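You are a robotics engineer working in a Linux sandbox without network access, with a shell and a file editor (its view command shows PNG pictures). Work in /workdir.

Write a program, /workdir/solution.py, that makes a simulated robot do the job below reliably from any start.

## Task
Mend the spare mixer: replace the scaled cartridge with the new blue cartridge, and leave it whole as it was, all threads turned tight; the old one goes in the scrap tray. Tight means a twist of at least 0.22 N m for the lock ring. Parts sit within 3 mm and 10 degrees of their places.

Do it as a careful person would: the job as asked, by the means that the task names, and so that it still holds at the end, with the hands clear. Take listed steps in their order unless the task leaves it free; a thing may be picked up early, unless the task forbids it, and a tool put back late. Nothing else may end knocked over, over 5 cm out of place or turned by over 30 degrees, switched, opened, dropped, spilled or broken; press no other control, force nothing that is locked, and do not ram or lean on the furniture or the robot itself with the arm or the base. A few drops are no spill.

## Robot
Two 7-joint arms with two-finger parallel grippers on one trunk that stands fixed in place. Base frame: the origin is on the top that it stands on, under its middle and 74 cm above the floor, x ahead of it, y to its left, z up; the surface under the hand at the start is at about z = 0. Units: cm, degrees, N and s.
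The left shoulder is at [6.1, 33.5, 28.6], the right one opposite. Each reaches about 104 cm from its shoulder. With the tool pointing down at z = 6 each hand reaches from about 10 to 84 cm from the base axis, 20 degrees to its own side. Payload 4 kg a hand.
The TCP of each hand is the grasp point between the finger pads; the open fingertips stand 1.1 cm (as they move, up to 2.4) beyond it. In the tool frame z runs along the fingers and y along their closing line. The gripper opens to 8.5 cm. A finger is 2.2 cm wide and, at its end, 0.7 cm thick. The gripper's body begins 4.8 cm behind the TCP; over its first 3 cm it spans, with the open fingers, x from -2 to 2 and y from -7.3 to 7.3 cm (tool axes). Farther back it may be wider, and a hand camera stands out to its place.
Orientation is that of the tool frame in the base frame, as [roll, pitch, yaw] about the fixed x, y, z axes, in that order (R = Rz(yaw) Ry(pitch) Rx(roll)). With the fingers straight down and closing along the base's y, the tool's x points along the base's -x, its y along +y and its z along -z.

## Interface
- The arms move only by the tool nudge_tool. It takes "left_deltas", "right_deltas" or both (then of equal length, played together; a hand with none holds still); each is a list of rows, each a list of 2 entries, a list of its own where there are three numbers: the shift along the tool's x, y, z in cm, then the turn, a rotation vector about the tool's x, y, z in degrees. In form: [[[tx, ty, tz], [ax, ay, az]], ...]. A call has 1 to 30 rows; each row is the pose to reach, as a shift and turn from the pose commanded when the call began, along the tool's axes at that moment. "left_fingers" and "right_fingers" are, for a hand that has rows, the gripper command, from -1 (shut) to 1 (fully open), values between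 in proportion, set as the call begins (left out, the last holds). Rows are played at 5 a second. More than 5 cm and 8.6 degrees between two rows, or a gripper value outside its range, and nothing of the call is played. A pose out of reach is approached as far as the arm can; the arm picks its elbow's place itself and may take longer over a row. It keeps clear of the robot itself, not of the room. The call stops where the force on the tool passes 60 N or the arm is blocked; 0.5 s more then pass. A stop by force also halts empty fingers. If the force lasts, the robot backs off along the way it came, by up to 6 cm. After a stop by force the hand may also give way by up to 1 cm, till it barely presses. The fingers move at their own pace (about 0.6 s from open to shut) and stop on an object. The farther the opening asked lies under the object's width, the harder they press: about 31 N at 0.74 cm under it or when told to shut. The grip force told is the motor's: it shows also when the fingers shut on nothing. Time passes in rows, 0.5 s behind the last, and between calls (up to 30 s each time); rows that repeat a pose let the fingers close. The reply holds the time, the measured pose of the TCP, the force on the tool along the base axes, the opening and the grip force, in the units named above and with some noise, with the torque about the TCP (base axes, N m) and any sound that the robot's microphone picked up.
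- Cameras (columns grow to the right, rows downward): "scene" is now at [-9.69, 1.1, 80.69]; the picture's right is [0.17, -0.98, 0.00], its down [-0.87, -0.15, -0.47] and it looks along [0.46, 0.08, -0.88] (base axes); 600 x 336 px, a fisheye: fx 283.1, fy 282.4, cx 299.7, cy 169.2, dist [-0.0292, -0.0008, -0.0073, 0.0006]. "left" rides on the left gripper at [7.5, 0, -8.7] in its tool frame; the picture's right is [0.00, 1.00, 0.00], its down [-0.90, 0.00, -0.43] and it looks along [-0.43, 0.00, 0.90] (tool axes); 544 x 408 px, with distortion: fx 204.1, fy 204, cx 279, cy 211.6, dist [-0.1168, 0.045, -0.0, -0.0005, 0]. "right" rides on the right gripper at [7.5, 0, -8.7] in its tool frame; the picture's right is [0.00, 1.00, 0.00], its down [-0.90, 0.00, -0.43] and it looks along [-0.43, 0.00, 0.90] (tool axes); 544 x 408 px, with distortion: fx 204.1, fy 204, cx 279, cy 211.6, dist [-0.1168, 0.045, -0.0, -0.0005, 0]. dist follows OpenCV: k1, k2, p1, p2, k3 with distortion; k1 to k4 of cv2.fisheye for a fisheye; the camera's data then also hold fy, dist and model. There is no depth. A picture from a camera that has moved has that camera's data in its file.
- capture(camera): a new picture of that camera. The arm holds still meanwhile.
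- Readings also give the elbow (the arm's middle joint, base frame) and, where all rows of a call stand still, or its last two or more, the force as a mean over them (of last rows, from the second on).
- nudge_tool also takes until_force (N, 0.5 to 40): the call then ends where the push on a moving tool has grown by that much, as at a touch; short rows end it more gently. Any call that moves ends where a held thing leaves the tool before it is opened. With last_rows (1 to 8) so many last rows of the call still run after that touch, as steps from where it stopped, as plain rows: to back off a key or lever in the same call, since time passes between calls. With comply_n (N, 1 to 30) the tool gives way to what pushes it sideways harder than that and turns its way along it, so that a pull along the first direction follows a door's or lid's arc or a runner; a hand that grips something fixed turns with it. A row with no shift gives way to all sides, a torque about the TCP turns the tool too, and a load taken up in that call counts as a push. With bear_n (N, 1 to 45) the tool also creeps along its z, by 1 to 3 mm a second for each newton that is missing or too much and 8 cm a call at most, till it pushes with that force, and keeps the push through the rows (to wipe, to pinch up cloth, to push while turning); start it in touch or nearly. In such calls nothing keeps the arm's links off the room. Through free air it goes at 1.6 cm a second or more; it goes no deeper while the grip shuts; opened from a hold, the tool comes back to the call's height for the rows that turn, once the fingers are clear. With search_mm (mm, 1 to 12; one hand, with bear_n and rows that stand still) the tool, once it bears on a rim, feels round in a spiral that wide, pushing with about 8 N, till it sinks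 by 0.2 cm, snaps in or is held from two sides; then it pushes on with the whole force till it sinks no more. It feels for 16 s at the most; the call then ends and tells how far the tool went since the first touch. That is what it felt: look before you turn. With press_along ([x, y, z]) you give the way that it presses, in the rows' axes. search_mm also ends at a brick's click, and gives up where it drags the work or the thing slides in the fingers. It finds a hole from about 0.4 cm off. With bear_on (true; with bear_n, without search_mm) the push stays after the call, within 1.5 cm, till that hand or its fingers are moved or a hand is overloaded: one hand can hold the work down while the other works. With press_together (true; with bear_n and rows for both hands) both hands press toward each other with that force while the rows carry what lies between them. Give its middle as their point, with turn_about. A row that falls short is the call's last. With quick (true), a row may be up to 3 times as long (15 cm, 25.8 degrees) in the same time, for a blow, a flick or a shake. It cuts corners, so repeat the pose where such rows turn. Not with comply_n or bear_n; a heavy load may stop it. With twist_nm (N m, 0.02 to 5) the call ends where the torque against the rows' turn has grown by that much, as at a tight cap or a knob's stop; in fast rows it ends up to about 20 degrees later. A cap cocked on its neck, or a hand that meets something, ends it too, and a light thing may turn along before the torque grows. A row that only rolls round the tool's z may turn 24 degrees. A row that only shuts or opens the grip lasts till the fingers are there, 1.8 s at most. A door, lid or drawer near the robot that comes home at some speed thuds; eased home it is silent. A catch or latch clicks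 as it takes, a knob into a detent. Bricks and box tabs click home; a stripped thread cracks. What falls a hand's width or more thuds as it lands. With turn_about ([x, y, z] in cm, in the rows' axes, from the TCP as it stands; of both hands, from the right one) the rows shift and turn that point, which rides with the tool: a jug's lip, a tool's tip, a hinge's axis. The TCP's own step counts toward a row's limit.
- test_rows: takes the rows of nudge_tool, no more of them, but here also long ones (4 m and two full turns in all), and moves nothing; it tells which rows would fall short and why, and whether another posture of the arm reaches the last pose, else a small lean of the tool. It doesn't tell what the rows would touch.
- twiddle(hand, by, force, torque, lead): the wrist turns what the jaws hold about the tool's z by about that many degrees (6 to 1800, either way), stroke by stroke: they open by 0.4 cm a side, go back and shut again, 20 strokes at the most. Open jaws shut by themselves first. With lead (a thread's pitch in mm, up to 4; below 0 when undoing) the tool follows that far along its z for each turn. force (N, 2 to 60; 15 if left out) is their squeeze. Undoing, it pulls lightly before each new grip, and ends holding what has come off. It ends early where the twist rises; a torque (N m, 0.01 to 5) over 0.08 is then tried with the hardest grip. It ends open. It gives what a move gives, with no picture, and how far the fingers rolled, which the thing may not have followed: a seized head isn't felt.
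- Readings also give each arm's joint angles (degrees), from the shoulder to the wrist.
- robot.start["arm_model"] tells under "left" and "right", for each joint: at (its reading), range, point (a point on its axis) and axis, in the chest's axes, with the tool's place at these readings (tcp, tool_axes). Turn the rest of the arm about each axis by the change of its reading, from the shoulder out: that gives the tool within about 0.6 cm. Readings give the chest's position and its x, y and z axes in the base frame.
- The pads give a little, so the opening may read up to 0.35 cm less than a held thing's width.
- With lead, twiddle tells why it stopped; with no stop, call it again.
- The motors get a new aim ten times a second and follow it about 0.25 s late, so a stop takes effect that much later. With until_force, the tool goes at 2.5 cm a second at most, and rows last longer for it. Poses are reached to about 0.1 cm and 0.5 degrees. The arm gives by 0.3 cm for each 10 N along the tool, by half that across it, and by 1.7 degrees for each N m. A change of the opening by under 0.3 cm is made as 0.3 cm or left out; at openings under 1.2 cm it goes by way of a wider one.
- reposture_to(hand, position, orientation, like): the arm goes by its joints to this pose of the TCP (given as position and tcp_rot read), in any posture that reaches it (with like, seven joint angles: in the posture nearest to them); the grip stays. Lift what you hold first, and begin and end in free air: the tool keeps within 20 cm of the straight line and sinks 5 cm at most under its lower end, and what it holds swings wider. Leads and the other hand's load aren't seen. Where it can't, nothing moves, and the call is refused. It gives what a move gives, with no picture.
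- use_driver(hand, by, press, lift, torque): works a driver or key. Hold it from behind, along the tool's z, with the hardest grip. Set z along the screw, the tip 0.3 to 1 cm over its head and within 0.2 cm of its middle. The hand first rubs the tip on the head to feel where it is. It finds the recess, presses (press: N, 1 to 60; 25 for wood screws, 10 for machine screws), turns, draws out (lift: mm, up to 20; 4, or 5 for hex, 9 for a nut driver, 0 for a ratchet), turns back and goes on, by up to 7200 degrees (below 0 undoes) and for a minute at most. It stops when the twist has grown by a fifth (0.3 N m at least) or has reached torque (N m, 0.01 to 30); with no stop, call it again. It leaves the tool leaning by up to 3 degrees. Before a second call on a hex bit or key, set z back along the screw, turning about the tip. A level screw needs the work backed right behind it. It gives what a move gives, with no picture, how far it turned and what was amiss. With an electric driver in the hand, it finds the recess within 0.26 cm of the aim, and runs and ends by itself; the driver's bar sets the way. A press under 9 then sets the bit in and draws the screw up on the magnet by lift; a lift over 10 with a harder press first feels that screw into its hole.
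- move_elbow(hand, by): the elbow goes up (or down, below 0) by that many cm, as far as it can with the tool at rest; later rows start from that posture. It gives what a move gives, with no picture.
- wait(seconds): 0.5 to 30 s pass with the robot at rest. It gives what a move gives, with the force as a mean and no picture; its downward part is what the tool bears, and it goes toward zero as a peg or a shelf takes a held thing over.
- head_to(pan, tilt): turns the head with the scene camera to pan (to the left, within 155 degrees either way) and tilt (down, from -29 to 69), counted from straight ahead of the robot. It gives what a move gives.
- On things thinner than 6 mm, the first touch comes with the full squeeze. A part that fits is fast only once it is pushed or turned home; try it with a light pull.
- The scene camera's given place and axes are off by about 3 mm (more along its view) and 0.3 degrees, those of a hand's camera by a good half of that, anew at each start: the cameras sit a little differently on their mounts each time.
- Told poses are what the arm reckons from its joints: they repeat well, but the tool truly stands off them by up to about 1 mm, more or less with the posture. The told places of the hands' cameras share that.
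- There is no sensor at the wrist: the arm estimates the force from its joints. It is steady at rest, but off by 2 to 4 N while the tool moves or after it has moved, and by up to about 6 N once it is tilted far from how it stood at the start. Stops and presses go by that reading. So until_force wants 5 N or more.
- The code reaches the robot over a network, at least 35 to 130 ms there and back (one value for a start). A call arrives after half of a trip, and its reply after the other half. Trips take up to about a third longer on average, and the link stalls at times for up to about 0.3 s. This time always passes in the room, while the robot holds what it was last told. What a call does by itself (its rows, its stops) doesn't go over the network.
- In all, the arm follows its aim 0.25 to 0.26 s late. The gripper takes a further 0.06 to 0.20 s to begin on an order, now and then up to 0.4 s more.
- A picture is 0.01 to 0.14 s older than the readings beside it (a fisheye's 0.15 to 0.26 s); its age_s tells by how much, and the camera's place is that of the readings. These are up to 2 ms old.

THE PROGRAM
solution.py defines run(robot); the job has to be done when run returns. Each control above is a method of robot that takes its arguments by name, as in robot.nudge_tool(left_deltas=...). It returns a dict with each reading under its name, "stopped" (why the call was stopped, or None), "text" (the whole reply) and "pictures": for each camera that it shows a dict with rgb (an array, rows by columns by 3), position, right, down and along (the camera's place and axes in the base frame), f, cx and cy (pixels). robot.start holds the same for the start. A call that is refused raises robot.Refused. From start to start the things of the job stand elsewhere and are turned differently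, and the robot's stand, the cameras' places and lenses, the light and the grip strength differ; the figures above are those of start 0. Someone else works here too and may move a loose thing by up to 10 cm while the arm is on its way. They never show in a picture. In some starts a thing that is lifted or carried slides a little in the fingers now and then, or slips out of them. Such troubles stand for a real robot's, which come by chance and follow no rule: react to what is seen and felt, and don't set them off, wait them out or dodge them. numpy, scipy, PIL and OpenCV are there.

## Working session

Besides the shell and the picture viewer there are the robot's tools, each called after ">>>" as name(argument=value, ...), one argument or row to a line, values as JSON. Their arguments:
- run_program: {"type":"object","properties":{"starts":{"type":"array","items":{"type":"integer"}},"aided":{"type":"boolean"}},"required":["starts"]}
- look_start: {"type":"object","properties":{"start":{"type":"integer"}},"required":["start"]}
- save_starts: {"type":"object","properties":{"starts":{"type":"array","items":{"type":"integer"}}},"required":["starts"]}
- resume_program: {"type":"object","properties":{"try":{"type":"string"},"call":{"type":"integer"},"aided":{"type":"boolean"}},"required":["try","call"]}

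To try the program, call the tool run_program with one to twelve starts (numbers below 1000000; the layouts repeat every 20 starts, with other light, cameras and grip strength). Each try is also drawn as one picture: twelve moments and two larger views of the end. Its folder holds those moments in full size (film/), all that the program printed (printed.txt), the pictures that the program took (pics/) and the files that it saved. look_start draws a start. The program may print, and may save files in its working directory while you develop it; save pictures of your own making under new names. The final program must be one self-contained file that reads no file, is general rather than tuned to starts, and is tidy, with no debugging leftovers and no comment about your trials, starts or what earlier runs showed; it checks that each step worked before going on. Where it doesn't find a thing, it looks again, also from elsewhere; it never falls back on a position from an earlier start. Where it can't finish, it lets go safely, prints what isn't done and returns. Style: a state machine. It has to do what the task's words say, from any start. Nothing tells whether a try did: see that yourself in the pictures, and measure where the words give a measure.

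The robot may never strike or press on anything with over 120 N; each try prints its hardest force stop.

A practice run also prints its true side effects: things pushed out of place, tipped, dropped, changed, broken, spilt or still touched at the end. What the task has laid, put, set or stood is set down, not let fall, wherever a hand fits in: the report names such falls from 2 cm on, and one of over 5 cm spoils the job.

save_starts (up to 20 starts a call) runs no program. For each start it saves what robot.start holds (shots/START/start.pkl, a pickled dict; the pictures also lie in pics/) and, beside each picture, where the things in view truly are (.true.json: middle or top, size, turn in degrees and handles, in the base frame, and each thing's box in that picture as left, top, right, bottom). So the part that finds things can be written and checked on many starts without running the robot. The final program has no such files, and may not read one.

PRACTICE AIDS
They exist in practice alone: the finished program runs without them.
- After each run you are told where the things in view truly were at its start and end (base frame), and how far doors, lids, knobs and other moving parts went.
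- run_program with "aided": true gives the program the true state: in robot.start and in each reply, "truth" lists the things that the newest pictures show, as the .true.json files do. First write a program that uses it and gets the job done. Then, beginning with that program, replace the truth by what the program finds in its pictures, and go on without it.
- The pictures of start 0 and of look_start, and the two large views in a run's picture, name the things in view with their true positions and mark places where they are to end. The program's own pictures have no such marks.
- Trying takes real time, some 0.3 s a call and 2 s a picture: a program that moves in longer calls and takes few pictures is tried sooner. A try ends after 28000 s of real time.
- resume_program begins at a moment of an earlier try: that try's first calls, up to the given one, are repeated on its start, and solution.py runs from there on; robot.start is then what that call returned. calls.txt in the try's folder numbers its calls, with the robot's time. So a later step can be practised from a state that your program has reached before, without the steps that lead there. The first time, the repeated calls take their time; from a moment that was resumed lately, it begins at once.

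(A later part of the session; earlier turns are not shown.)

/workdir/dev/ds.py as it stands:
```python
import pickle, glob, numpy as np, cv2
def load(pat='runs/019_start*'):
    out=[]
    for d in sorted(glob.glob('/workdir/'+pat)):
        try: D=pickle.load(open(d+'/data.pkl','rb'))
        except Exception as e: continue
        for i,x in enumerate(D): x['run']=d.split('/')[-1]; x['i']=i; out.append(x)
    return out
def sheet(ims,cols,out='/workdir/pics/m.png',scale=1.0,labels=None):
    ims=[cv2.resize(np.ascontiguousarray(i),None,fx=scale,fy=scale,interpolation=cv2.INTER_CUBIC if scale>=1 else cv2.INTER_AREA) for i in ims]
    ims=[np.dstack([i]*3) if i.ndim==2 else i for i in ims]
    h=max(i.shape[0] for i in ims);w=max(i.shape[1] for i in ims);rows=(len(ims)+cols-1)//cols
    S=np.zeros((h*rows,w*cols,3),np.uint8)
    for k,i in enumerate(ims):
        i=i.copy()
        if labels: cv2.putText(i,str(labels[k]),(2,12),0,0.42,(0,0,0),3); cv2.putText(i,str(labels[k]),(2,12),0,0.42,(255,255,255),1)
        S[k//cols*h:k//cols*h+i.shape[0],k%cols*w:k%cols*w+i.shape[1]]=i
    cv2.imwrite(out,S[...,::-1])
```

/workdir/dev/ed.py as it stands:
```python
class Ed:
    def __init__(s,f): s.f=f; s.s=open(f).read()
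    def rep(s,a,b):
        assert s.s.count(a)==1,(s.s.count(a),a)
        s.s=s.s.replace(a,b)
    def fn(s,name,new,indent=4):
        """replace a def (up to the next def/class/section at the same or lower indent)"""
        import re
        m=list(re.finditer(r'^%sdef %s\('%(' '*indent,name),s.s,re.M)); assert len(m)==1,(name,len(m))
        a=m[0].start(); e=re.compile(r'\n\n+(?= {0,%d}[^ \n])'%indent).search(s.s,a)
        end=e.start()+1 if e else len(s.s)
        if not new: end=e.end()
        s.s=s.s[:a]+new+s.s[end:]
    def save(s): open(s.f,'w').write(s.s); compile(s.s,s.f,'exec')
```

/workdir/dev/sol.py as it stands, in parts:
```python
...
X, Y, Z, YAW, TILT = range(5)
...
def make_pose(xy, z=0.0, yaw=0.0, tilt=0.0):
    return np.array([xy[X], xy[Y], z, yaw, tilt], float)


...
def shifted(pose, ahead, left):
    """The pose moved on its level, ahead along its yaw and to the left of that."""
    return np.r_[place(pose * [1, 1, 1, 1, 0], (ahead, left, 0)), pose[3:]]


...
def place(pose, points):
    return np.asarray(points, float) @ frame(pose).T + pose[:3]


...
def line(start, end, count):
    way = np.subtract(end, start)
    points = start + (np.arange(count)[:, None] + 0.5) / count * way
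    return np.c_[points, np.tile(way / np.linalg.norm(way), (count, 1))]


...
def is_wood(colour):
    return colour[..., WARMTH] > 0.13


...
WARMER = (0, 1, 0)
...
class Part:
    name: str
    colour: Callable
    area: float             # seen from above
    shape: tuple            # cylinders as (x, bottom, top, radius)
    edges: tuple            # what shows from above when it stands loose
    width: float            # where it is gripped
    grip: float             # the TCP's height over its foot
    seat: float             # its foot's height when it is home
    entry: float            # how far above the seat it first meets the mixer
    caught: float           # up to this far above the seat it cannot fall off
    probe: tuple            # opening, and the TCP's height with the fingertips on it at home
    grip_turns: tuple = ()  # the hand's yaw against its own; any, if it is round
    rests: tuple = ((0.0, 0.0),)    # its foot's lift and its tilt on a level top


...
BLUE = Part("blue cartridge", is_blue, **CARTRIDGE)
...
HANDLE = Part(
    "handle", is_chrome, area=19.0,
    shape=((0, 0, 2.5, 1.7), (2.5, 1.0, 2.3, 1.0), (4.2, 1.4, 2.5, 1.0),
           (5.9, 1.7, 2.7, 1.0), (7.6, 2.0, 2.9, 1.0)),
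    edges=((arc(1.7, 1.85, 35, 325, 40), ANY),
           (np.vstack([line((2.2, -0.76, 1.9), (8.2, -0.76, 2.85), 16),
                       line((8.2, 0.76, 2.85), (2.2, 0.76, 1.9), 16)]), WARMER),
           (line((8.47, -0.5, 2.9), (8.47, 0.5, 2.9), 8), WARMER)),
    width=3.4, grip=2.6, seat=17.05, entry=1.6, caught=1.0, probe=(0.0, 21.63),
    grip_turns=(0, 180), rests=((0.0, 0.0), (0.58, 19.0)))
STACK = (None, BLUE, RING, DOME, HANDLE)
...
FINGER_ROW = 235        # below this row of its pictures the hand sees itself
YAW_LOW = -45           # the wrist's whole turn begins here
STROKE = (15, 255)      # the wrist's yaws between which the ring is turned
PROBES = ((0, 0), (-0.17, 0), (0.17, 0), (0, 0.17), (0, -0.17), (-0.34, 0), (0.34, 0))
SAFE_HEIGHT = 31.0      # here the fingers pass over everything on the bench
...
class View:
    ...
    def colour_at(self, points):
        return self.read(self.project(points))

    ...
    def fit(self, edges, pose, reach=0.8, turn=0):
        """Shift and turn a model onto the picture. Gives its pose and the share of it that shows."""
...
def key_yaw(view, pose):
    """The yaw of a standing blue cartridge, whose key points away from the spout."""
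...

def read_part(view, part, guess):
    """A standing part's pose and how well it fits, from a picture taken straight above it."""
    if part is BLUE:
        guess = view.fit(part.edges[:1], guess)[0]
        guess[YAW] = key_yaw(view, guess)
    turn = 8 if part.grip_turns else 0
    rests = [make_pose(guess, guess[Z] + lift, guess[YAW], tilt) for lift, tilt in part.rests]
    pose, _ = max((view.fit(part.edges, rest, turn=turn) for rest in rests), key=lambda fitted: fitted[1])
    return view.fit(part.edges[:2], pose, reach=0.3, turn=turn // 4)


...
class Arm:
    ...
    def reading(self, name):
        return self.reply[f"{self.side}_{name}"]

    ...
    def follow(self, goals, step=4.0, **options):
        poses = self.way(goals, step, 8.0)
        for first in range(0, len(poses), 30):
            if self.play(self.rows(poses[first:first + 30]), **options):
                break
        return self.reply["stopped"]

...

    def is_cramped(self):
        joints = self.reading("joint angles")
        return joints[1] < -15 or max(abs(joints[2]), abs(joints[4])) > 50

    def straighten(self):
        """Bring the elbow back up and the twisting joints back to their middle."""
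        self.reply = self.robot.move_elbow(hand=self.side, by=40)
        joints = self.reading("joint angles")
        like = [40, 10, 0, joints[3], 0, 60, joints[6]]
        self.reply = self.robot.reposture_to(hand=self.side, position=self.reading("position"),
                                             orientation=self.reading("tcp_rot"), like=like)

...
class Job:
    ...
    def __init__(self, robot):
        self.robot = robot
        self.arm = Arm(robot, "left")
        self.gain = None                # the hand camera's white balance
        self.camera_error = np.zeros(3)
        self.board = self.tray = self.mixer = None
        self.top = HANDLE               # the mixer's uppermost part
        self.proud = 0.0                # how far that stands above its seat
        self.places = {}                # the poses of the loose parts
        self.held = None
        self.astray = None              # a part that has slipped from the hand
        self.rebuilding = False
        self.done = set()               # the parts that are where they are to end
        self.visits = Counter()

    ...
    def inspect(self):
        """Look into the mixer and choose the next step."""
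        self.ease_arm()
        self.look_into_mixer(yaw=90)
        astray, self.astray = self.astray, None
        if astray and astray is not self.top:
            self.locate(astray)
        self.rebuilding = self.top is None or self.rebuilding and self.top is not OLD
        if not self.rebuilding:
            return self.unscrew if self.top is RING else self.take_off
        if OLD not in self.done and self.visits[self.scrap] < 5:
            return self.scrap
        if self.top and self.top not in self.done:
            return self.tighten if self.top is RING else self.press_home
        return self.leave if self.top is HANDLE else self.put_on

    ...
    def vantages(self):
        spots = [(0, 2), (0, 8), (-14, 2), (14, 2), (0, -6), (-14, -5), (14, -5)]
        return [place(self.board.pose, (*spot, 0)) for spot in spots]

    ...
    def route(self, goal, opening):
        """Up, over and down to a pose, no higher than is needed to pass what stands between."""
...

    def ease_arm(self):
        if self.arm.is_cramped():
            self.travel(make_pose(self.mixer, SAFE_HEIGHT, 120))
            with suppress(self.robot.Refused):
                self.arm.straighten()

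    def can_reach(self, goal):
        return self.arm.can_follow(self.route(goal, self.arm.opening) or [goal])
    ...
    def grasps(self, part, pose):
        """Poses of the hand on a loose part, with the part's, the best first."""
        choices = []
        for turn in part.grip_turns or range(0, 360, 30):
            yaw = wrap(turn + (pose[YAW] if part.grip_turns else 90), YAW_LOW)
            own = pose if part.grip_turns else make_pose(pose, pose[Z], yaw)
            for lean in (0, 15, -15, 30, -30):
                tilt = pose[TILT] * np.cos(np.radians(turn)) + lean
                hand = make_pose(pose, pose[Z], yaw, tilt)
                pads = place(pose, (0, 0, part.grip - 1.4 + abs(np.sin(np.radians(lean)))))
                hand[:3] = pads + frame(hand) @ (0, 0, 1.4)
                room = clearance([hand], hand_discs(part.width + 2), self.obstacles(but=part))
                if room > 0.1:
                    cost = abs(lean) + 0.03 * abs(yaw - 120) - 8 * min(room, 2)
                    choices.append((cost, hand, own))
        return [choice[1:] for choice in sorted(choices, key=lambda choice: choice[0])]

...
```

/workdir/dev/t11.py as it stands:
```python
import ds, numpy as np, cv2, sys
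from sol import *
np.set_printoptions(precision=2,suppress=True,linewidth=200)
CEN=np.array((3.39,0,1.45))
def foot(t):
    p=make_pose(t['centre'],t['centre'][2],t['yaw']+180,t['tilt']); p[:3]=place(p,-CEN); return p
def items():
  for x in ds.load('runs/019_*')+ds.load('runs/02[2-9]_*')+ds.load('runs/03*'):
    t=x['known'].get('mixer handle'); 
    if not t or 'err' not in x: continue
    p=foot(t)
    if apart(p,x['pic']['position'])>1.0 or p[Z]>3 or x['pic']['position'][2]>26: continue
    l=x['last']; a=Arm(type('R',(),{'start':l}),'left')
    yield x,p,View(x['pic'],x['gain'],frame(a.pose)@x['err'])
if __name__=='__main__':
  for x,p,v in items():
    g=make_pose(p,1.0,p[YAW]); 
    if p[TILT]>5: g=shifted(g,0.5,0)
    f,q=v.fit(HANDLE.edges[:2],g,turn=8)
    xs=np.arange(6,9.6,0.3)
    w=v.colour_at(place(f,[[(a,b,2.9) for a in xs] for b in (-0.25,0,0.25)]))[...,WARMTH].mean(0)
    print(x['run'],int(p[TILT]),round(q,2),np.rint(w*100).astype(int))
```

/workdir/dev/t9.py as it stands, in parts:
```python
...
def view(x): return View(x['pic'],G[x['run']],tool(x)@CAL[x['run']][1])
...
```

```bash
cd /workdir/dev; cat > e2.py <<'EOF'
from ed import Ed
e=Ed('sol.py')
e.rep('''    rests: tuple = ((0.0, 0.0),)    # its foot's lift and its tilt on a level top
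''','')
e.rep('''(line((8.47, -0.5, 2.9), (8.47, 0.5, 2.9), 8), WARMER)),''','''(line((8.35, -0.5, 2.9), (8.35, 0.5, 2.9), 8), WARMER)),''')
e.rep('''    grip_turns=(0, 180), rests=((0.0, 0.0), (0.58, 19.0)))''','''    grip_turns=(0, 180))''')
e.fn('read_part','''def handle_rest(view, guess):
    """The handle stands level, or has sunk onto its lever, which then looks shorter."""
    level = view.fit(HANDLE.edges[:2], guess * [1, 1, 1, 1, 0], reach=1.2, turn=8)[0]
    end = line((7.65, -0.3, 2.9), (7.65, 0.3, 2.9), 5)[:, :3]
    if is_wood(view.colour_at(place(level, end)).mean(0)):
        return shifted(level, -0.55, 0) + [0, 0, 0.58, 0, 19]
    return level


def read_part(view, part, guess):
    """A standing part's pose and how well it fits, from a picture taken straight above it."""
    if part is BLUE:
        guess = view.fit(part.edges[:1], guess)[0]
        guess[YAW] = key_yaw(view, guess)
    elif part is HANDLE:
        guess = handle_rest(view, guess)
    turn = 8 if part.grip_turns else 0
    pose = view.fit(part.edges, guess, turn=turn)[0]
    return view.fit(part.edges[:2], pose, reach=0.3, turn=turn // 4)
''',indent=0)
e.fn('is_cramped','''    def is_cramped(self):
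        """Whether the arm has twisted, or the wrist is wound the wrong way for its yaws."""
        joints = self.reading("joint angles")
        wound = joints[6] + self.pose[YAW] - MID_YAW
        return joints[1] < -15 or max(abs(joints[2]), abs(joints[4])) > 50 or abs(wound) > 150
''')
e.fn('straighten','''    def straighten(self):
        """Bring the elbow back up and the twisting joints back to their middle."""
        self.reply = self.robot.move_elbow(hand=self.side, by=40)
        like = [40, 10, 0, self.reading("joint angles")[3], 0, 60, 0]
        self.reply = self.robot.reposture_to(hand=self.side, position=self.reading("position"),
                                             orientation=[180, 0, MID_YAW - 180], like=like)
''')
e.rep('''YAW_LOW = -45           # the wrist's whole turn begins here
''','''YAW_LOW = -45           # the wrist's whole turn begins here
MID_YAW = 120           # and has about its middle here
''')
e.rep("0.03 * abs(yaw - 120)","0.03 * abs(yaw - MID_YAW)")
e.fn('ease_arm','''    def ease_arm(self):
        if self.arm.is_cramped():
            over = make_pose(self.board.pose + [5, 0, 0, 0, 0], SAFE_HEIGHT, self.arm.pose[YAW])
            self.arm.follow(self.route(over, self.arm.opening) or [over])
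            with suppress(self.robot.Refused):
                self.arm.straighten()
''')
e.rep('''        self.mixer = None
        for spot in self.vantages():''','''        self.mixer = None
        self.ease_arm()
        for spot in self.vantages():''')
e.save()
EOF
python3 e2.py; cat > t12.py <<'EOF'
from t11 import *
for x,p,v in items():
    out=[]
    for d in ((0,0),(0.5,0.2),(-0.4,-0.3)):
        g=make_pose(p[:2]+d,1.0,p[YAW]+3,p[TILT])
        f,q=read_part(v,HANDLE,g); out.append((f-p)[[0,1,3,4]].round(2).tolist()+[round(q,2)])
    bad=max(abs(o[3]) for o in out)>3 or max(np.hypot(o[0],o[1]) for o in out)>0.17 or min(o[4] for o in out)<0.6
    if bad: print(x['run'],int(p[TILT]),out)
print('done')
EOF
python3 t12.py; cat sol.py wrap.py > ../solution.py
```

```text
done
```

```bash
cd /workdir/dev; sed -i 's/make_pose(self.board.pose + \[5, 0, 0, 0, 0\], SAFE_HEIGHT/make_pose(self.board.pose, SAFE_HEIGHT/' sol.py; cat sol.py wrap.py > ../solution.py
```

```text
(no output)
```

>>> run_program(
  starts=[28,35,20,21,23,24,26,37,38,39],
  aided=true,
)

```text
start 28: the program ran to its end; ended at 469 s after 281 calls; force stops 0; side effects: none; picture: runs/027_start28/film.png
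truly, at the start (base frame, cm): blue cartridge middle [27.1, 34.0, 4.4], turned 1.0 degrees; dome cover middle [30.1, 8.5, 15.3], turned -90.0 degrees; mixer handle middle [30.1, 11.9, 18.5], turned -90.0 degrees; mixer scrap top [34.6, -9.5, 1.4], turned -90.0 degrees; spare mixer middle [30.1, 13.4, 8.1], turned -90.0 degrees; scrap tray middle [34.6, -9.5, 2.3], turned -90.0 degrees; mixer leaflet middle [54.9, -13.5, 13.3], turned -90.0 degrees; mixer parts board middle [28.6, 11.0, 0.5], turned -90.0 degrees
truly, at the end (base frame, cm): dome cover middle [30.1, 8.5, 15.3], turned -93.0 degrees; mixer handle middle [29.9, 11.9, 18.5], turned -88.0 degrees; scaled cartridge middle [34.6, -9.7, 4.8], turned -89.0 degrees; mixer scrap top [34.6, -9.5, 1.4], turned -90.0 degrees; spare mixer middle [30.0, 13.3, 8.1], turned -90.0 degrees; mixer parts board middle [28.6, 11.0, 0.5], turned -90.0 degrees; mixer leaflet middle [54.9, -13.5, 13.3], turned -90.0 degrees; scrap tray middle [34.6, -9.5, 2.3], turned -90.0 degrees
The mixer is mended.

start 35: the program ran to its end; ended at 481 s after 280 calls; force stops 0; side effects: none; picture: runs/027_start35/film.png
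truly, at the start (base frame, cm): blue cartridge middle [35.5, 35.0, 4.4], turned 178.0 degrees; dome cover middle [35.1, 8.5, 15.3], turned -90.0 degrees; mixer handle middle [35.1, 11.9, 18.5], turned -90.0 degrees; mixer scrap top [39.6, -9.5, 1.4], turned -90.0 degrees; spare mixer middle [35.1, 13.4, 8.1], turned -90.0 degrees; scrap tray middle [39.6, -9.5, 2.3], turned -90.0 degrees; mixer parts board middle [33.6, 11.0, 0.5], turned -90.0 degrees; mixer leaflet middle [62.2, -22.9, 13.3], turned -93.0 degrees
truly, at the end (base frame, cm): dome cover middle [35.1, 8.5, 15.3], turned -91.0 degrees; mixer handle middle [35.1, 11.9, 18.5], turned -90.0 degrees; scaled cartridge middle [39.7, -9.6, 4.8], turned -90.0 degrees; mixer scrap top [39.6, -9.5, 1.4], turned -90.0 degrees; spare mixer middle [35.1, 13.4, 8.1], turned -90.0 degrees; mixer parts board middle [33.6, 11.0, 0.5], turned -90.0 degrees; mixer leaflet middle [62.2, -22.9, 13.3], turned -93.0 degrees; scrap tray middle [39.6, -9.5, 2.3], turned -90.0 degrees
The mixer is mended.

start 20: the program ran to its end; ended at 480 s after 279 calls; force stops 0; side effects: none; picture: runs/027_start20/film.png
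truly, at the start (base frame, cm): blue cartridge middle [33.1, 24.2, 4.4], turned 158.0 degrees; dome cover middle [30.1, -1.5, 15.3], turned -90.0 degrees; mixer handle middle [30.1, 1.9, 18.5], turned -90.0 degrees; mixer scrap top [34.6, -19.5, 1.4], turned -90.0 degrees; mixer leaflet middle [54.4, -22.8, 13.3], turned -90.0 degrees; spare mixer middle [30.1, 3.4, 8.1], turned -90.0 degrees; scrap tray middle [34.6, -19.5, 2.3], turned -90.0 degrees; mixer parts board middle [28.6, 1.0, 0.5], turned -90.0 degrees; tidy parts board middle [54.1, -14.0, 78.7], turned -90.0 degrees; tidy tray middle [51.6, -14.0, 78.2], turned -90.0 degrees
truly, at the end (base frame, cm): dome cover middle [30.1, -1.6, 15.3], turned -90.0 degrees; mixer handle middle [30.1, 1.8, 18.5], turned -91.0 degrees; scaled cartridge middle [34.7, -19.9, 4.8], turned -90.0 degrees; mixer scrap top [34.6, -19.5, 1.4], turned -90.0 degrees; spare mixer middle [30.1, 3.3, 8.1], turned -90.0 degrees; mixer parts board middle [28.6, 1.0, 0.5], turned -90.0 degrees; mixer leaflet middle [54.4, -22.8, 13.3], turned -90.0 degrees; scrap tray middle [34.6, -19.5, 2.3], turned -90.0 degrees
The mixer is mended.

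start 21: the program ran to its end; ended at 1200 s after 900 calls; force stops 0; side effects: mixer lever is still touched; picture: runs/027_start21/film.png
truly, at the start (base frame, cm): blue cartridge middle [34.6, 26.5, 4.4], turned -15.0 degrees; dome cover middle [35.1, -1.5, 15.3], turned -90.0 degrees; mixer handle middle [35.1, 1.9, 18.5], turned -90.0 degrees; mixer scrap top [39.6, -19.5, 1.4], turned -90.0 degrees; mixer leaflet middle [62.1, -22.8, 13.3], turned -93.0 degrees; scrap tray middle [39.6, -19.5, 2.3], turned -90.0 degrees; spare mixer middle [35.1, 3.4, 8.1], turned -90.0 degrees; mixer parts board middle [33.6, 1.0, 0.5], turned -90.0 degrees; square flask middle [54.6, 6.0, 83.0], turned -84.0 degrees; tidy parts board middle [59.1, -14.0, 78.7], turned -90.0 degrees; tidy tray middle [56.6, -14.0, 78.2], turned -90.0 degrees
truly, at the end (base frame, cm): dome cover middle [35.1, -1.5, 15.3], turned -90.0 degrees; mixer handle middle [35.2, 2.0, 21.2], turned -90.0 degrees; scaled cartridge middle [39.7, -19.8, 4.8], turned -89.0 degrees; mixer scrap top [39.6, -19.5, 1.4], turned -90.0 degrees; spare mixer middle [35.1, 3.3, 8.1], turned -90.0 degrees; mixer parts board middle [33.6, 1.0, 0.5], turned -90.0 degrees; scrap tray middle [39.6, -19.5, 2.3], turned -90.0 degrees; mixer leaflet middle [62.1, -22.8, 13.3], turned -93.0 degrees
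put_on: the lock ring has slipped
put_on: the handle has slipped
put_on: the handle does not go on
put_on: the handle does not go on
put_on: the handle does not go on
put_on: the handle does not go on
put_on: the handle does not go on
put_on: the handle has slipped
put_on: the handle does not go on
put_on: the handle does not go on
put_on: the handle does not go on
put_on: the handle does not go on
tion.py", line 962, in move
    stopped = self.arm.follow(goals, **options)
  File "solution.py", line 513, in follow
    if self.play(self.rows(poses[first:first + 30]), **options):
       ~~~~~~~~~^^^^^^^^^^^^^^^^^^^^^^^^^^^^^^^^^^^^^^^^^^^^^^^
  File "solution.py", line 507, in play
    self.reply = self.robot.nudge_tool(**options)
                 ~~~~~~~~~~~~~~~~~~~~~^^^^^^^^^^^
  File "solution.py", line 1159, in g
    if s.n > globals().get('LIMIT', 900): raise RuntimeError('call limit')
                                          ^^^^^^^^^^^^^^^^^^^^^^^^^^^^^^^^
RuntimeError: call limit

start 23: the program ran to its end; ended at 497 s after 291 calls; force stops 0; side effects: none; picture: runs/027_start23/film.png
truly, at the start (base frame, cm): blue cartridge middle [34.8, 23.9, 4.4], turned 114.0 degrees; dome cover middle [35.1, -1.5, 15.3], turned -90.0 degrees; mixer handle middle [35.1, 1.9, 18.5], turned -90.0 degrees; mixer scrap top [39.6, -19.5, 1.4], turned -90.0 degrees; spare mixer middle [35.1, 3.4, 8.1], turned -90.0 degrees; scrap tray middle [39.6, -19.5, 2.3], turned -90.0 degrees; mixer leaflet middle [61.1, -18.0, 13.3], turned -90.0 degrees; tidy parts board middle [59.1, -14.0, 78.7], turned -90.0 degrees; mixer parts board middle [33.6, 1.0, 0.5], turned -90.0 degrees
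truly, at the end (base frame, cm): dome cover middle [35.0, -1.5, 15.3], turned -89.0 degrees; mixer handle middle [35.0, 1.9, 18.5], turned -91.0 degrees; scaled cartridge middle [39.7, -19.7, 4.8], turned -90.0 degrees; mixer scrap top [39.6, -19.5, 1.4], turned -90.0 degrees; spare mixer middle [35.1, 3.3, 8.1], turned -91.0 degrees; mixer parts board middle [33.6, 1.0, 0.5], turned -90.0 degrees; scrap tray middle [39.6, -19.5, 2.3], turned -90.0 degrees; mixer leaflet middle [61.1, -18.0, 13.3], turned -90.0 degrees
The mixer is mended.

start 24: the program ran to its end; ended at 480 s after 295 calls; force stops 0; side effects: none; picture: runs/027_start24/film.png
truly, at the start (base frame, cm): blue cartridge middle [28.3, 18.4, 4.4], turned 142.0 degrees; dome cover middle [30.1, -6.5, 15.3], turned -90.0 degrees; mixer handle middle [30.1, -3.1, 18.5], turned -90.0 degrees; mixer scrap top [34.6, -24.5, 1.4], turned -90.0 degrees; spare mixer middle [30.1, -1.6, 8.1], turned -90.0 degrees; mixer leaflet middle [56.2, -25.6, 13.3], turned -95.0 degrees; scrap tray middle [34.6, -24.5, 2.3], turned -90.0 degrees; mixer parts board middle [28.6, -4.0, 0.5], turned -90.0 degrees
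truly, at the end (base frame, cm): dome cover middle [30.1, -6.6, 15.3], turned -93.0 degrees; mixer handle middle [30.1, -3.2, 18.2], turned -91.0 degrees; scaled cartridge middle [34.7, -24.8, 4.8], turned -90.0 degrees; mixer scrap top [34.6, -24.5, 1.4], turned -90.0 degrees; spare mixer middle [30.1, -1.7, 8.1], turned -90.0 degrees; mixer parts board middle [28.6, -4.0, 0.5], turned -90.0 degrees; scrap tray middle [34.6, -24.5, 2.3], turned -90.0 degrees; mixer leaflet middle [56.2, -25.6, 13.3], turned -95.0 degrees
find_work: the right hand is blocked
find_work: the right hand is blocked
find_work: the right hand is blocked
find_work: the right hand is blocked
find_work: the right hand is blocked
The mixer is mended.

start 26: the program ran to its end; ended at 763 s after 595 calls; force stops 0; side effects: none; picture: runs/027_start26/film.png
truly, at the start (base frame, cm): blue cartridge middle [28.0, 23.4, 4.4], turned 165.0 degrees; dome cover middle [30.1, -1.5, 15.3], turned -90.0 degrees; mixer handle middle [30.1, 1.9, 18.5], turned -90.0 degrees; mixer scrap top [34.6, -19.5, 1.4], turned -90.0 degrees; spare mixer middle [30.1, 3.4, 8.1], turned -90.0 degrees; scrap tray middle [34.6, -19.5, 2.3], turned -90.0 degrees; tidy tray middle [51.6, -14.0, 78.2], turned -90.0 degrees; mixer leaflet middle [55.7, -32.7, 13.3], turned -87.0 degrees; tidy parts board middle [54.1, -14.0, 78.7], turned -90.0 degrees; mixer parts board middle [28.6, 1.0, 0.5], turned -90.0 degrees; sponge cradle middle [48.1, -34.0, 79.1], turned -95.0 degrees
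truly, at the end (base frame, cm): blue cartridge middle [30.1, -1.6, 15.2], turned -90.0 degrees; lock ring middle [23.2, -11.9, 3.2], turned 49.0 degrees; dome cover middle [19.5, -10.7, 2.5], turned -90.0 degrees; mixer handle middle [19.7, -1.2, 2.5], turned -91.0 degrees; scaled cartridge middle [34.7, -19.7, 4.8], turned -90.0 degrees; mixer scrap top [34.6, -19.5, 1.4], turned -90.0 degrees; spare mixer middle [30.1, 3.4, 8.1], turned -90.0 degrees; mixer leaflet middle [55.7, -32.7, 13.3], turned -87.0 degrees; mixer parts board middle [28.6, 1.0, 0.5], turned -90.0 degrees; scrap tray middle [34.6, -19.5, 2.3], turned -90.0 degrees
put_away: the lock ring has slipped
inspect: the lock ring is not to be seen
put_on: the lock ring is not to be seen
put_on: the lock ring is not to be seen
put_on: the lock ring is not to be seen
put_on: the lock ring is not to be seen
put_on: the lock ring is not to be seen
put_on: the lock ring is not to be seen
put_on: the lock ring is not to be seen
put_on: the lock ring is not to be seen
put_on: the lock ring is not to be seen
put_on: the lock ring is not to be seen
put_on: the lock ring is not to be seen
put_on: the lock ring is not to be seen
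put_on: the lock ring is not to be seen
Not done: lock ring, dome cover, handle not in place.

start 37: the program ran to its end; ended at 446 s after 273 calls; force stops 0; side effects: none; picture: runs/027_start37/film.png
truly, at the start (base frame, cm): blue cartridge middle [28.3, 23.0, 4.4], turned -158.0 degrees; dome cover middle [30.1, -6.5, 15.3], turned -90.0 degrees; mixer handle middle [30.1, -3.1, 18.5], turned -90.0 degrees; mixer scrap top [34.6, -24.5, 1.4], turned -90.0 degrees; tidy tray middle [51.6, -19.0, 78.2], turned -90.0 degrees; spare mixer middle [30.1, -1.6, 8.1], turned -90.0 degrees; tidy parts board middle [54.1, -19.0, 78.7], turned -90.0 degrees; mixer leaflet middle [55.1, -24.5, 13.3], turned -89.0 degrees; sponge cradle middle [48.1, -39.0, 79.1], turned -95.0 degrees; mixer parts board middle [28.6, -4.0, 0.5], turned -90.0 degrees; scrap tray middle [34.6, -24.5, 2.3], turned -90.0 degrees
truly, at the end (base frame, cm): dome cover middle [30.1, -6.5, 15.3], turned -90.0 degrees; mixer handle middle [30.0, -3.2, 18.5], turned -88.0 degrees; scaled cartridge middle [34.7, -24.6, 4.8], turned -90.0 degrees; mixer scrap top [34.6, -24.5, 1.4], turned -90.0 degrees; spare mixer middle [30.0, -1.7, 8.1], turned -89.0 degrees; mixer parts board middle [28.6, -4.0, 0.5], turned -90.0 degrees; scrap tray middle [34.6, -24.5, 2.3], turned -90.0 degrees; mixer leaflet middle [55.1, -24.5, 13.3], turned -89.0 degrees
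The mixer is mended.

start 38: the program ran to its end; ended at 660 s after 387 calls; force stops 0; side effects: none; picture: runs/027_start38/film.png
truly, at the start (base frame, cm): blue cartridge middle [25.2, 15.7, 4.4], turned -150.0 degrees; dome cover middle [30.1, -6.5, 15.3], turned -90.0 degrees; mixer handle middle [30.1, -3.1, 18.5], turned -90.0 degrees; mixer scrap top [34.6, -24.5, 1.4], turned -90.0 degrees; spare mixer middle [30.1, -1.6, 8.1], turned -90.0 degrees; scrap tray middle [34.6, -24.5, 2.3], turned -90.0 degrees; mixer leaflet middle [55.3, -38.5, 13.3], turned -85.0 degrees; mixer parts board middle [28.6, -4.0, 0.5], turned -90.0 degrees; tidy parts board middle [54.1, -19.0, 78.7], turned -90.0 degrees; tidy tray middle [51.6, -19.0, 78.2], turned -90.0 degrees; sponge cradle middle [48.1, -39.0, 79.1], turned -95.0 degrees
truly, at the end (base frame, cm): blue cartridge middle [30.1, -6.6, 15.2], turned -90.0 degrees; lock ring middle [30.1, -6.5, 14.9], turned 1.0 degrees; dome cover middle [30.1, -6.5, 15.3], turned -84.0 degrees; mixer handle middle [33.8, 1.1, 5.9], turned 83.0 degrees; scaled cartridge middle [34.6, -24.7, 4.8], turned -91.0 degrees; mixer scrap top [34.6, -24.4, 1.4], turned -90.0 degrees; spare mixer middle [30.1, -1.6, 8.1], turned -90.0 degrees; mixer leaflet middle [55.3, -38.5, 13.3], turned -85.0 degrees; mixer parts board middle [28.6, -4.0, 0.5], turned -90.0 degrees; scrap tray middle [34.6, -24.4, 2.3], turned -90.0 degrees
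put_away: the handle has slipped
put_on: the hand cannot get at the handle
put_on: the hand cannot get at the handle
put_on: the hand cannot get at the handle
put_on: the hand cannot get at the handle
put_on: the hand cannot get at the handle
put_on: the hand cannot get at the handle
put_on: the hand cannot get at the handle
put_on: the hand cannot get at the handle
put_on: the hand cannot get at the handle
put_on: the hand cannot get at the handle
put_on: the hand cannot get at the handle
put_on: the hand cannot get at the handle
put_on: the hand cannot get at the handle
put_on: the hand cannot get at the handle
Not done: handle not in place.

start 39: the program ran to its end; ended at 465 s after 285 calls; force stops 0; side effects: none; picture: runs/027_start39/film.png
truly, at the start (base frame, cm): blue cartridge middle [37.0, 25.5, 4.4], turned -17.0 degrees; dome cover middle [35.1, -1.5, 15.3], turned -90.0 degrees; mixer handle middle [35.1, 1.9, 18.5], turned -90.0 degrees; mixer scrap top [39.6, -19.5, 1.4], turned -90.0 degrees; mixer leaflet middle [61.1, -27.1, 13.3], turned -90.0 degrees; scrap tray middle [39.6, -19.5, 2.3], turned -90.0 degrees; spare mixer middle [35.1, 3.4, 8.1], turned -90.0 degrees; mixer parts board middle [33.6, 1.0, 0.5], turned -90.0 degrees; tidy parts board middle [59.1, -14.0, 78.7], turned -90.0 degrees; tidy tray middle [56.6, -14.0, 78.2], turned -90.0 degrees
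truly, at the end (base frame, cm): dome cover middle [35.1, -1.5, 15.3], turned -89.0 degrees; mixer handle middle [35.1, 1.9, 18.5], turned -90.0 degrees; scaled cartridge middle [39.7, -19.8, 4.8], turned -91.0 degrees; mixer scrap top [39.6, -19.5, 1.4], turned -90.0 degrees; spare mixer middle [35.1, 3.3, 8.1], turned -90.0 degrees; mixer parts board middle [33.6, 1.0, 0.5], turned -90.0 degrees; mixer leaflet middle [61.1, -27.1, 13.3], turned -90.0 degrees; scrap tray middle [39.6, -19.5, 2.3], turned -90.0 degrees
The mixer is mended.
```

```bash
cd /workdir/dev; python3 sm.py 027 | head -70; grep -m2 straighten ../runs/027_start{28,35}/log.txt | cut -c1-200
```

```text
== 027_start20 END 279 480.1 [(
== 027_start21 END 901 1199.9 [
   PUT_ON@148 !! STOP 160 245.4 [25.37, -23.2, 15.27] row 4 : the held thing left the tool
   PUT_ON@148 ## put_on: the lock ring has slipped
   PUT_ON@263 !! STOP 273 432.1 [25.73, -9.78, 23.66] row 8 : the held thing left the tool
   PUT_ON@263 ## put_on: the handle has slipped
   PUT_ON@285 touch 21.2 lowest 18.88 true-believed [  0.12   6.78   2.82  -0.8  176.2 ] off axis
   PUT_ON@285 touch 21.16 lowest 18.88 true-believed [  0.01   6.8    2.76  -0.8  176.1 ] off axis
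   PUT_ON@285 touch 21.19 lowest 18.88 true-believed [  0.11   6.76   2.82  -0.8  175.9 ] off axis
   PUT_ON@285 touch 21.17 lowest 18.88 true-believed [  0.13   6.83   2.84  -0.6  176.1 ] off axis
   PUT_ON@285 touch 21.18 lowest 18.88 true-believed [  0.06   6.79   2.73  -0.7  176.  ] off axis
   PUT_ON@285 touch 21.16 lowest 18.88 true-believed [  0.09   6.79   2.76  -0.7  175.9 ] off axis
   PUT_ON@285 touch 21.18 lowest 18.88 true-believed [  0.03   6.8    2.69  -1.1  176.9 ] off axis
   PUT_ON@285 ## put_on: the handle does not go on
   PUT_ON@343 still_there False
   PUT_ON@343 touch 21.16 lowest 18.87 true-believed [  0.11   6.79   2.74  -0.9  176.  ] off axis
   PUT_ON@343 touch 21.14 lowest 18.87 true-believed [  0.03   6.85   2.76  -0.9  176.  ] off axis
   PUT_ON@343 touch 21.19 lowest 18.87 true-believed [  0.08   6.85   2.71  -0.9  176.  ] off axis
   PUT_ON@343 touch 21.17 lowest 18.87 true-believed [ -0.04   6.81   2.73  -0.4  175.9 ] off axis
   PUT_ON@343 touch 21.15 lowest 18.87 true-believed [  0.1    6.83   2.75  -0.9  175.9 ] off axis
   PUT_ON@343 touch 21.12 lowest 18.87 true-believed [  0.07   6.8    2.78  -0.9  175.9 ] off axis
   PUT_ON@343 touch 21.17 lowest 18.87 true-believed [ -0.05   6.9    2.53  -0.4  177.8 ] off axis
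   PUT_ON@343 ## put_on: the handle does not go on
   RECOVER@399 !! INHAND 596.3 mixer handle [-0.02 -0.11  0.27] tilt 180 [25.2, -6.6, 4.4] op 3.4
   RECOVER@399 !! INHAND 600.4 mixer handle [-0.02  0.09 -0.17] tilt 176 [25.1, -6.6, 2.1] op 3.4
   PUT_ON@411 touch 21.12 lowest 18.85 true-believed [ -0.03   6.85   2.38  -0.6  178.8 ] off axis
   PUT_ON@411 touch 21.13 lowest 18.85 true-believed [  0.06   6.86   2.38  -1.4  178.9 ] off axis
   PUT_ON@411 touch 21.14 lowest 18.85 true-believed [  0.07   6.85   2.37  -1.4  179.1 ] off axis
   PUT_ON@411 touch 21.14 lowest 18.85 true-believed [  0.04   6.9    2.38  -1.4  179.1 ] off axis
   PUT_ON@411 touch 21.13 lowest 18.85 true-believed [  0.04   6.84   2.38  -1.3  178.9 ] off axis
   PUT_ON@411 touch 21.14 lowest 18.85 true-believed [  0.01   6.82   2.43  -1.3  178.3 ] off axis
   PUT_ON@411 touch 21.12 lowest 18.85 true-believed [  0.12   6.84   2.39  -1.3  178.8 ] off axis
   PUT_ON@411 ## put_on: the handle does not go on
   PUT_ON@469 still_there False
   PUT_ON@469 touch 21.16 lowest 18.91 true-believed [ -0.16   6.83   2.78   0.4  176.  ] off axis
   PUT_ON@469 touch 21.16 lowest 18.91 true-believed [ -0.04   6.79   2.94  -0.2  175.4 ] off axis
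   PUT_ON@469 touch 21.19 lowest 18.91 true-believed [ -0.05   6.83   2.85  -0.2  176.3 ] off axis
   PUT_ON@469 touch 21.16 lowest 18.91 true-believed [ -0.13   6.81   2.88  -0.2  176.1 ] off axis
   PUT_ON@469 touch 21.2 lowest 18.91 true-believed [ -0.09   6.75   2.74  -0.2  176.  ] off axis
   PUT_ON@469 touch 21.14 lowest 18.91 true-believed [ -0.11   6.79   2.8    0.5  176.  ] off axis
   PUT_ON@469 touch 21.2 lowest 18.91 true-believed [ -0.14   6.81   2.84   0.5  175.9 ] off axis
   PUT_ON@469 ## put_on: the handle does not go on
   PUT_ON@542 touch 21.17 lowest 18.88 true-believed [ -0.     6.76   2.73   0.1  176.  ] off axis
   PUT_ON@542 touch 21.17 lowest 18.88 true-believed [ -0.02   6.77   2.74   0.1  175.9 ] off axis
   PUT_ON@542 touch 21.22 lowest 18.88 true-believed [ -0.04   6.74   2.8    0.1  176.3 ] off axis
   PUT_ON@542 touch 21.2 lowest 18.88 true-believed [ -0.02   6.76   2.71   0.1  175.8 ] off axis
   PUT_ON@542 touch 21.19 lowest 18.88 true-believed [  0.09   6.76   2.73  -0.4  176.2 ] off axis
   PUT_ON@542 touch 21.17 lowest 18.88 true-believed [ -0.     6.77   2.74   0.1  176.1 ] off axis
   PUT_ON@542 touch 21.22 lowest 18.88 true-believed [ -0.     6.74   2.79   0.1  176.  ] off axis
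   PUT_ON@542 ## put_on: the handle does not go on
   PUT_ON@595 !! STOP 610 857.0 [25.4, -9.87, 16.75] row 4 : the held thing left the tool
   PUT_ON@595 ## put_on: the handle has slipped
   PUT_ON@625 still_there False
   PUT_ON@625 touch 21.91 lowest 18.82 true-believed [  0.02   6.22   4.27  -1.   158.8 ] off axis
   PUT_ON@625 touch 21.79 lowest 18.82 true-believed [ -0.09   6.2    4.25  -0.5  158.9 ] off axis
   PUT_ON@625 touch 21.93 lowest 18.82 true-believed [ -0.05   6.2    4.21  -0.4  159.  ] off axis
   PUT_ON@625 touch 21.88 lowest 18.82 true-believed [  0.09   6.17   4.28  -0.9  159.4 ] off axis
   PUT_ON@625 touch 21.88 lowest 18.82 true-believed [  0.01   6.19   4.31  -0.9  159.3 ] off axis
   PUT_ON@625 touch 21.71 lowest 18.82 true-believed [ -0.07   6.22   4.19  -0.5  158.9 ] off axis
   PUT_ON@625 touch 21.91 lowest 18.82 true-believed [  0.02   6.18   4.24  -0.9  159.  ] off axis
   PUT_ON@625 ## put_on: the handle does not go on
   RECOVER@692 !! MOVED 958.7 mixer handle [25.3, -6.7, 3.4] -90.0 -> [25.3, -6.4, 2.1] -90.0 176
   PUT_ON@703 touch 21.89 lowest 18.82 true-believed [  0.1    6.13   4.26  -0.1  157.6 ] off axis
   PUT_ON@703 touch 21.88 lowest 18.82 true-believed [  0.11   6.18   4.33  -0.1  157.5 ] off axis
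   PUT_ON@703 touch 21.96 lowest 18.82 true-believed [  0.05   6.14   4.33   0.   157.7 ] off axis
   PUT_ON@703 touch 21.91 lowest 18.82 true-believed [  0.09   6.14   4.38  -0.5  157.8 ] off axis
   PUT_ON@703 touch 21.94 lowest 18.82 true-believed [  0.1    6.13   4.35  -0.2  158.  ] off axis
   PUT_ON@703 touch 21.78 lowest 18.82 true-believed [  0.06   6.14   4.29  -0.2  158.  ] off axis
   PUT_ON@703 touch 21.96 lowest 18.82 true-believed [  0.07   6.22   4.32  -0.1  157.6 ] off axis
   PUT_ON@703 ## put_on: the handle does not go on
../runs/027_start28/log.txt:   straighten [108.5, 43.4, 117.0, 105.0, -38.0, 96.5, -168.6] -> [41.5, 2.6, -3.1, 103.4, 0.1, 73.9, 15.4] 11.4 []
../runs/027_start28/log.txt:   straighten [-23.1, 28.4, -97.4, 102.8, 28.5, 82.2, 100.0] -> [19.9, 2.8, -25.3, 103.5, 1.4, 74.2, 14.5] 8.2 []
../runs/027_start35/log.txt:   straighten [100.5, 40.1, 108.8, 100.8, -37.5, 93.4, -169.1] -> [30.2, 6.8, -9.5, 98.9, 1.2, 74.3, 19.9] 11.6 []
../runs/027_start35/log.txt:   straighten [103.4, 18.3, 85.0, 100.3, -18.8, 78.6, 75.7] -> [32.9, 7.3, -7.2, 98.2, 1.2, 74.6, 20.0] 5.7 []
```

```bash
cd /workdir/dev; python3 sm.py 027 | awk '/== 027_start23/{p=1} p' | grep -v "cannot get at\|not to be seen" | cut -c1-175 | head -50; grep -A12 "PUT_ON call" ../runs/027_start24/log.txt | tail -14 | cut -c1-170; tail -1 ../runs/027_start24/log.txt | cut -c1-300;  tail -1 ../runs/027_start26/log.txt | cut -c1-400; tail -1 ../runs/027_start38/log.txt | cut -c1-400; head -12 ../runs/027_start24/log.txt | cut -c1-200
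```

```text
== 027_start23 END 291 496.9 [(
== 027_start24 END 295 480.4 [(
   FIND_WORK@0 !! STOP 3 3.3 [36.72, 8.12, 32.57] row 7 (right hand): the arm was blocked
   FIND_WORK@0 ## find_work: the right hand is blocked
   FIND_WORK@6 !! STOP 9 9.4 [36.7, 8.13, 30.98] row 3 (right hand): the arm was blocked (upper arm on something outside)
   FIND_WORK@6 ## find_work: the right hand is blocked
   FIND_WORK@12 !! STOP 15 16.2 [36.71, 8.15, 30.97] row 3 (right hand): the arm was blocked (upper arm on something outside)
   FIND_WORK@12 ## find_work: the right hand is blocked
   FIND_WORK@18 !! STOP 21 22.9 [36.71, 8.17, 30.95] row 6 (right hand): the arm was blocked
   FIND_WORK@18 ## find_work: the right hand is blocked
   FIND_WORK@24 !! STOP 27 29.7 [36.7, 8.17, 30.97] row 3 (right hand): the arm was blocked (upper arm on something outside)
   FIND_WORK@24 ## find_work: the right hand is blocked
   PUT_ON@147 touch 19.79 lowest 18.34 true-believed [ 0.03 -0.07 -0.6  -0.5   0.1 ] off axis [0.   0.02]
   PUT_ON@232 !! INHAND 416.8 dome cover [0.04 0.03 0.3 ] tilt 0 [30.1, -6.6, 15.4] op 5.4
   PRESS_HOME@284 !! MOVED 476.0 mixer handle [29.9, -3.2, 18.5] -87.0 -> [30.1, -3.2, 18.2] -91.0 4
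== 027_start26 END 595 763.0 [(
   PUT_AWAY@88 !! STOP 91 156.7 [20.68, -16.04, 23.64] row 7 : the held thing left the tool
   PUT_AWAY@88 !! INHAND 156.7 lock ring [ 4.6   1.49 19.11] tilt 40 [23.2, -11.9, 3.2] op 0.0
   PUT_AWAY@88 ## put_away: the lock ring has slipped
   INSPECT@94 measure lock ring None
   INSPECT@94 measure lock ring None
   PUT_ON@157 !! MOVED 263.4 blue cartridge [28.0, 23.5, 4.4] 165.0 -> [27.9, 23.5, 4.4] 168.0 0
   PRESS_HOME@180 feel blue cartridge 0.17
   PUT_ON@189 measure lock ring None
   PUT_ON@273 measure lock ring None
   PUT_ON@331 measure lock ring None
   PUT_ON@331 measure lock ring None
   PUT_ON@366 measure lock ring None
   PUT_ON@399 measure lock ring None
   PUT_ON@430 measure lock ring None
   PUT_ON@430 measure lock ring None
   PUT_ON@465 measure lock ring None
   PUT_ON@498 measure lock ring None
   PUT_ON@498 measure lock ring None
   PUT_ON@562 measure lock ring None
   LEAVE@593 ## Not done: lock ring, dome cover, handle not in place.
== 027_start28 END 281 468.8 [(
   PUT_ON@215 touch 17.07 lowest 15.52 true-believed [  0.     0.    -0.65 -33.6    1.1 ] off axis [0.1  0.04]
   PUT_ON@247 !! MOVED 450.5 mixer handle [30.0, 11.9, 18.7] -90.0 -> [30.0, 12.0, 18.4] -88.0 6
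== 027_start35 END 280 481.4 [(
== 027_start37 END 273 445.9 [(
   PUT_ON@239 !! MOVED 427.5 mixer handle [29.9, -3.2, 18.9] -87.0 -> [30.0, -3.1, 18.5] -89.0 3
== 027_start38 END 387 659.9 [(
   PUT_AWAY@18 !! STOP 21 27.7 [26.33, -9.53, 24.34] row 4 : the held thing left the tool
   PUT_AWAY@18 !! INHAND 27.7 mixer handle [-7.33 -7.66 17.17] tilt 16 [34.0, 1.1, 6.0] op 0.0
   PUT_AWAY@18 ## put_away: the handle has slipped
   RECOVER@21 !! INHAND 29.3 mixer handle [-0.04  0.18  0.07] tilt 19 [33.8, 1.1, 5.9] op 0.0
   LEAVE@385 ## Not done: handle not in place.
== 027_start39 END 285 464.7 [(
   PUT_AWAY@99 !! INHAND 179.7 scaled cartridge [-0.01 -0.07  0.41] tilt 1 [39.7, -19.7, 6.9] op 0.87
--
PUT_ON call 262 t 437.0 dome cover
 q0.61/0.62 q0.76/0.08 q0.86/0.01   measure handle [ 20.22 -14.87   1.58  90.39  19.  ] err [ 0.06 -0.09] -0.6 tilt 19
 q0.76/0.18   still_there True
 q0.53/0.13   still_there True
   grab handle [ 20.24 -14.04   4.07  90.13  19.  ] [-0.01  0.   -2.58] 3.49
   touch 19.87 lowest 18.83 true-believed [ 0.06  0.15 -0.09  3.    0.4 ] off axis [-0.02 -0.04]
   release [29.97 -6.58 24.37 90.   -0.  ]
INSPECT call 281 t 462.7 dome cover
 q0.88/0.05 q0.44/0.05 q0.00/0.57 q0.09/1.14   look_into_mixer [30.1  -6.62  0.   92.68  0.  ] handle err [ 0.   -0.05] 2.7 tilt 0
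PRESS_HOME call 284 t 464.3 handle
   touch 21.75 lowest 20.83
   heard 474.8 snap
   heard 476.0 pop
END 295 480.4 [('blue cartridge', [30.1, -6.8, 15.2], -91.0, 0), ('dome cover', [30.1, -6.6, 15.3], -93.0, 0), ('mixer handle', [30.1, -3.2, 18.2], -91.0, 4), ('spare mixer', [30.1, -1.7, 8.1], -90.0, 0), ('scrap tray', [34.6, -24.5, 2.3], -90.0, 0), ('lock ring', [30.1, -6.6, 14.9], 5.0, 0), ('scal
END 595 763.0 [('blue cartridge', [30.1, -1.6, 15.2], -90.0, 0), ('dome cover', [19.5, -10.7, 2.5], -90.0, 0), ('mixer handle', [19.7, -1.2, 2.5], -91.0, 0), ('spare mixer', [30.1, 3.4, 8.1], -90.0, 0), ('scrap tray', [34.6, -19.5, 2.3], -90.0, 0), ('lock ring', [23.2, -11.9, 3.2], 49.0, 40), ('scaled cartridge', [34.7, -19.7, 4.8], -90.0, 0)]
END 387 659.9 [('blue cartridge', [30.1, -6.6, 15.2], -90.0, 0), ('dome cover', [30.1, -6.5, 15.3], -84.0, 0), ('mixer handle', [33.8, 1.1, 5.9], 83.0, 19), ('spare mixer', [30.1, -1.6, 8.1], -90.0, 0), ('scrap tray', [34.6, -24.4, 2.3], -90.0, 0), ('lock ring', [30.1, -6.5, 14.9], 1.0, 0), ('scaled cartridge', [34.6, -24.7, 4.8], -91.0, 0)]
FIND_WORK call 0 t 0.0 handle
   !! STOP 3 3.3 [36.72, 8.12, 32.57] stopped in row 7 (right hand): the arm was blocked; the commanded pose is now the measured one
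  ## find_work: the right hand is blocked
RECOVER call 3 t 3.3 handle
FIND_WORK call 6 t 7.1 handle
   !! STOP 9 9.4 [36.7, 8.13, 30.98] stopped in row 3 (right hand): the arm was blocked (upper arm on something outside); the commanded pose is now the measured one
  ## find_work: the right hand is blocked
RECOVER call 9 t 9.4 handle
FIND_WORK call 12 t 13.2 handle
   !! STOP 15 16.2 [36.71, 8.15, 30.97] stopped in row 3 (right hand): the arm was blocked (upper arm on something outside); the commanded pose is now the measured one
  ## find_work: the right hand is blocked
RECOVER call 15 t 16.2 handle
```

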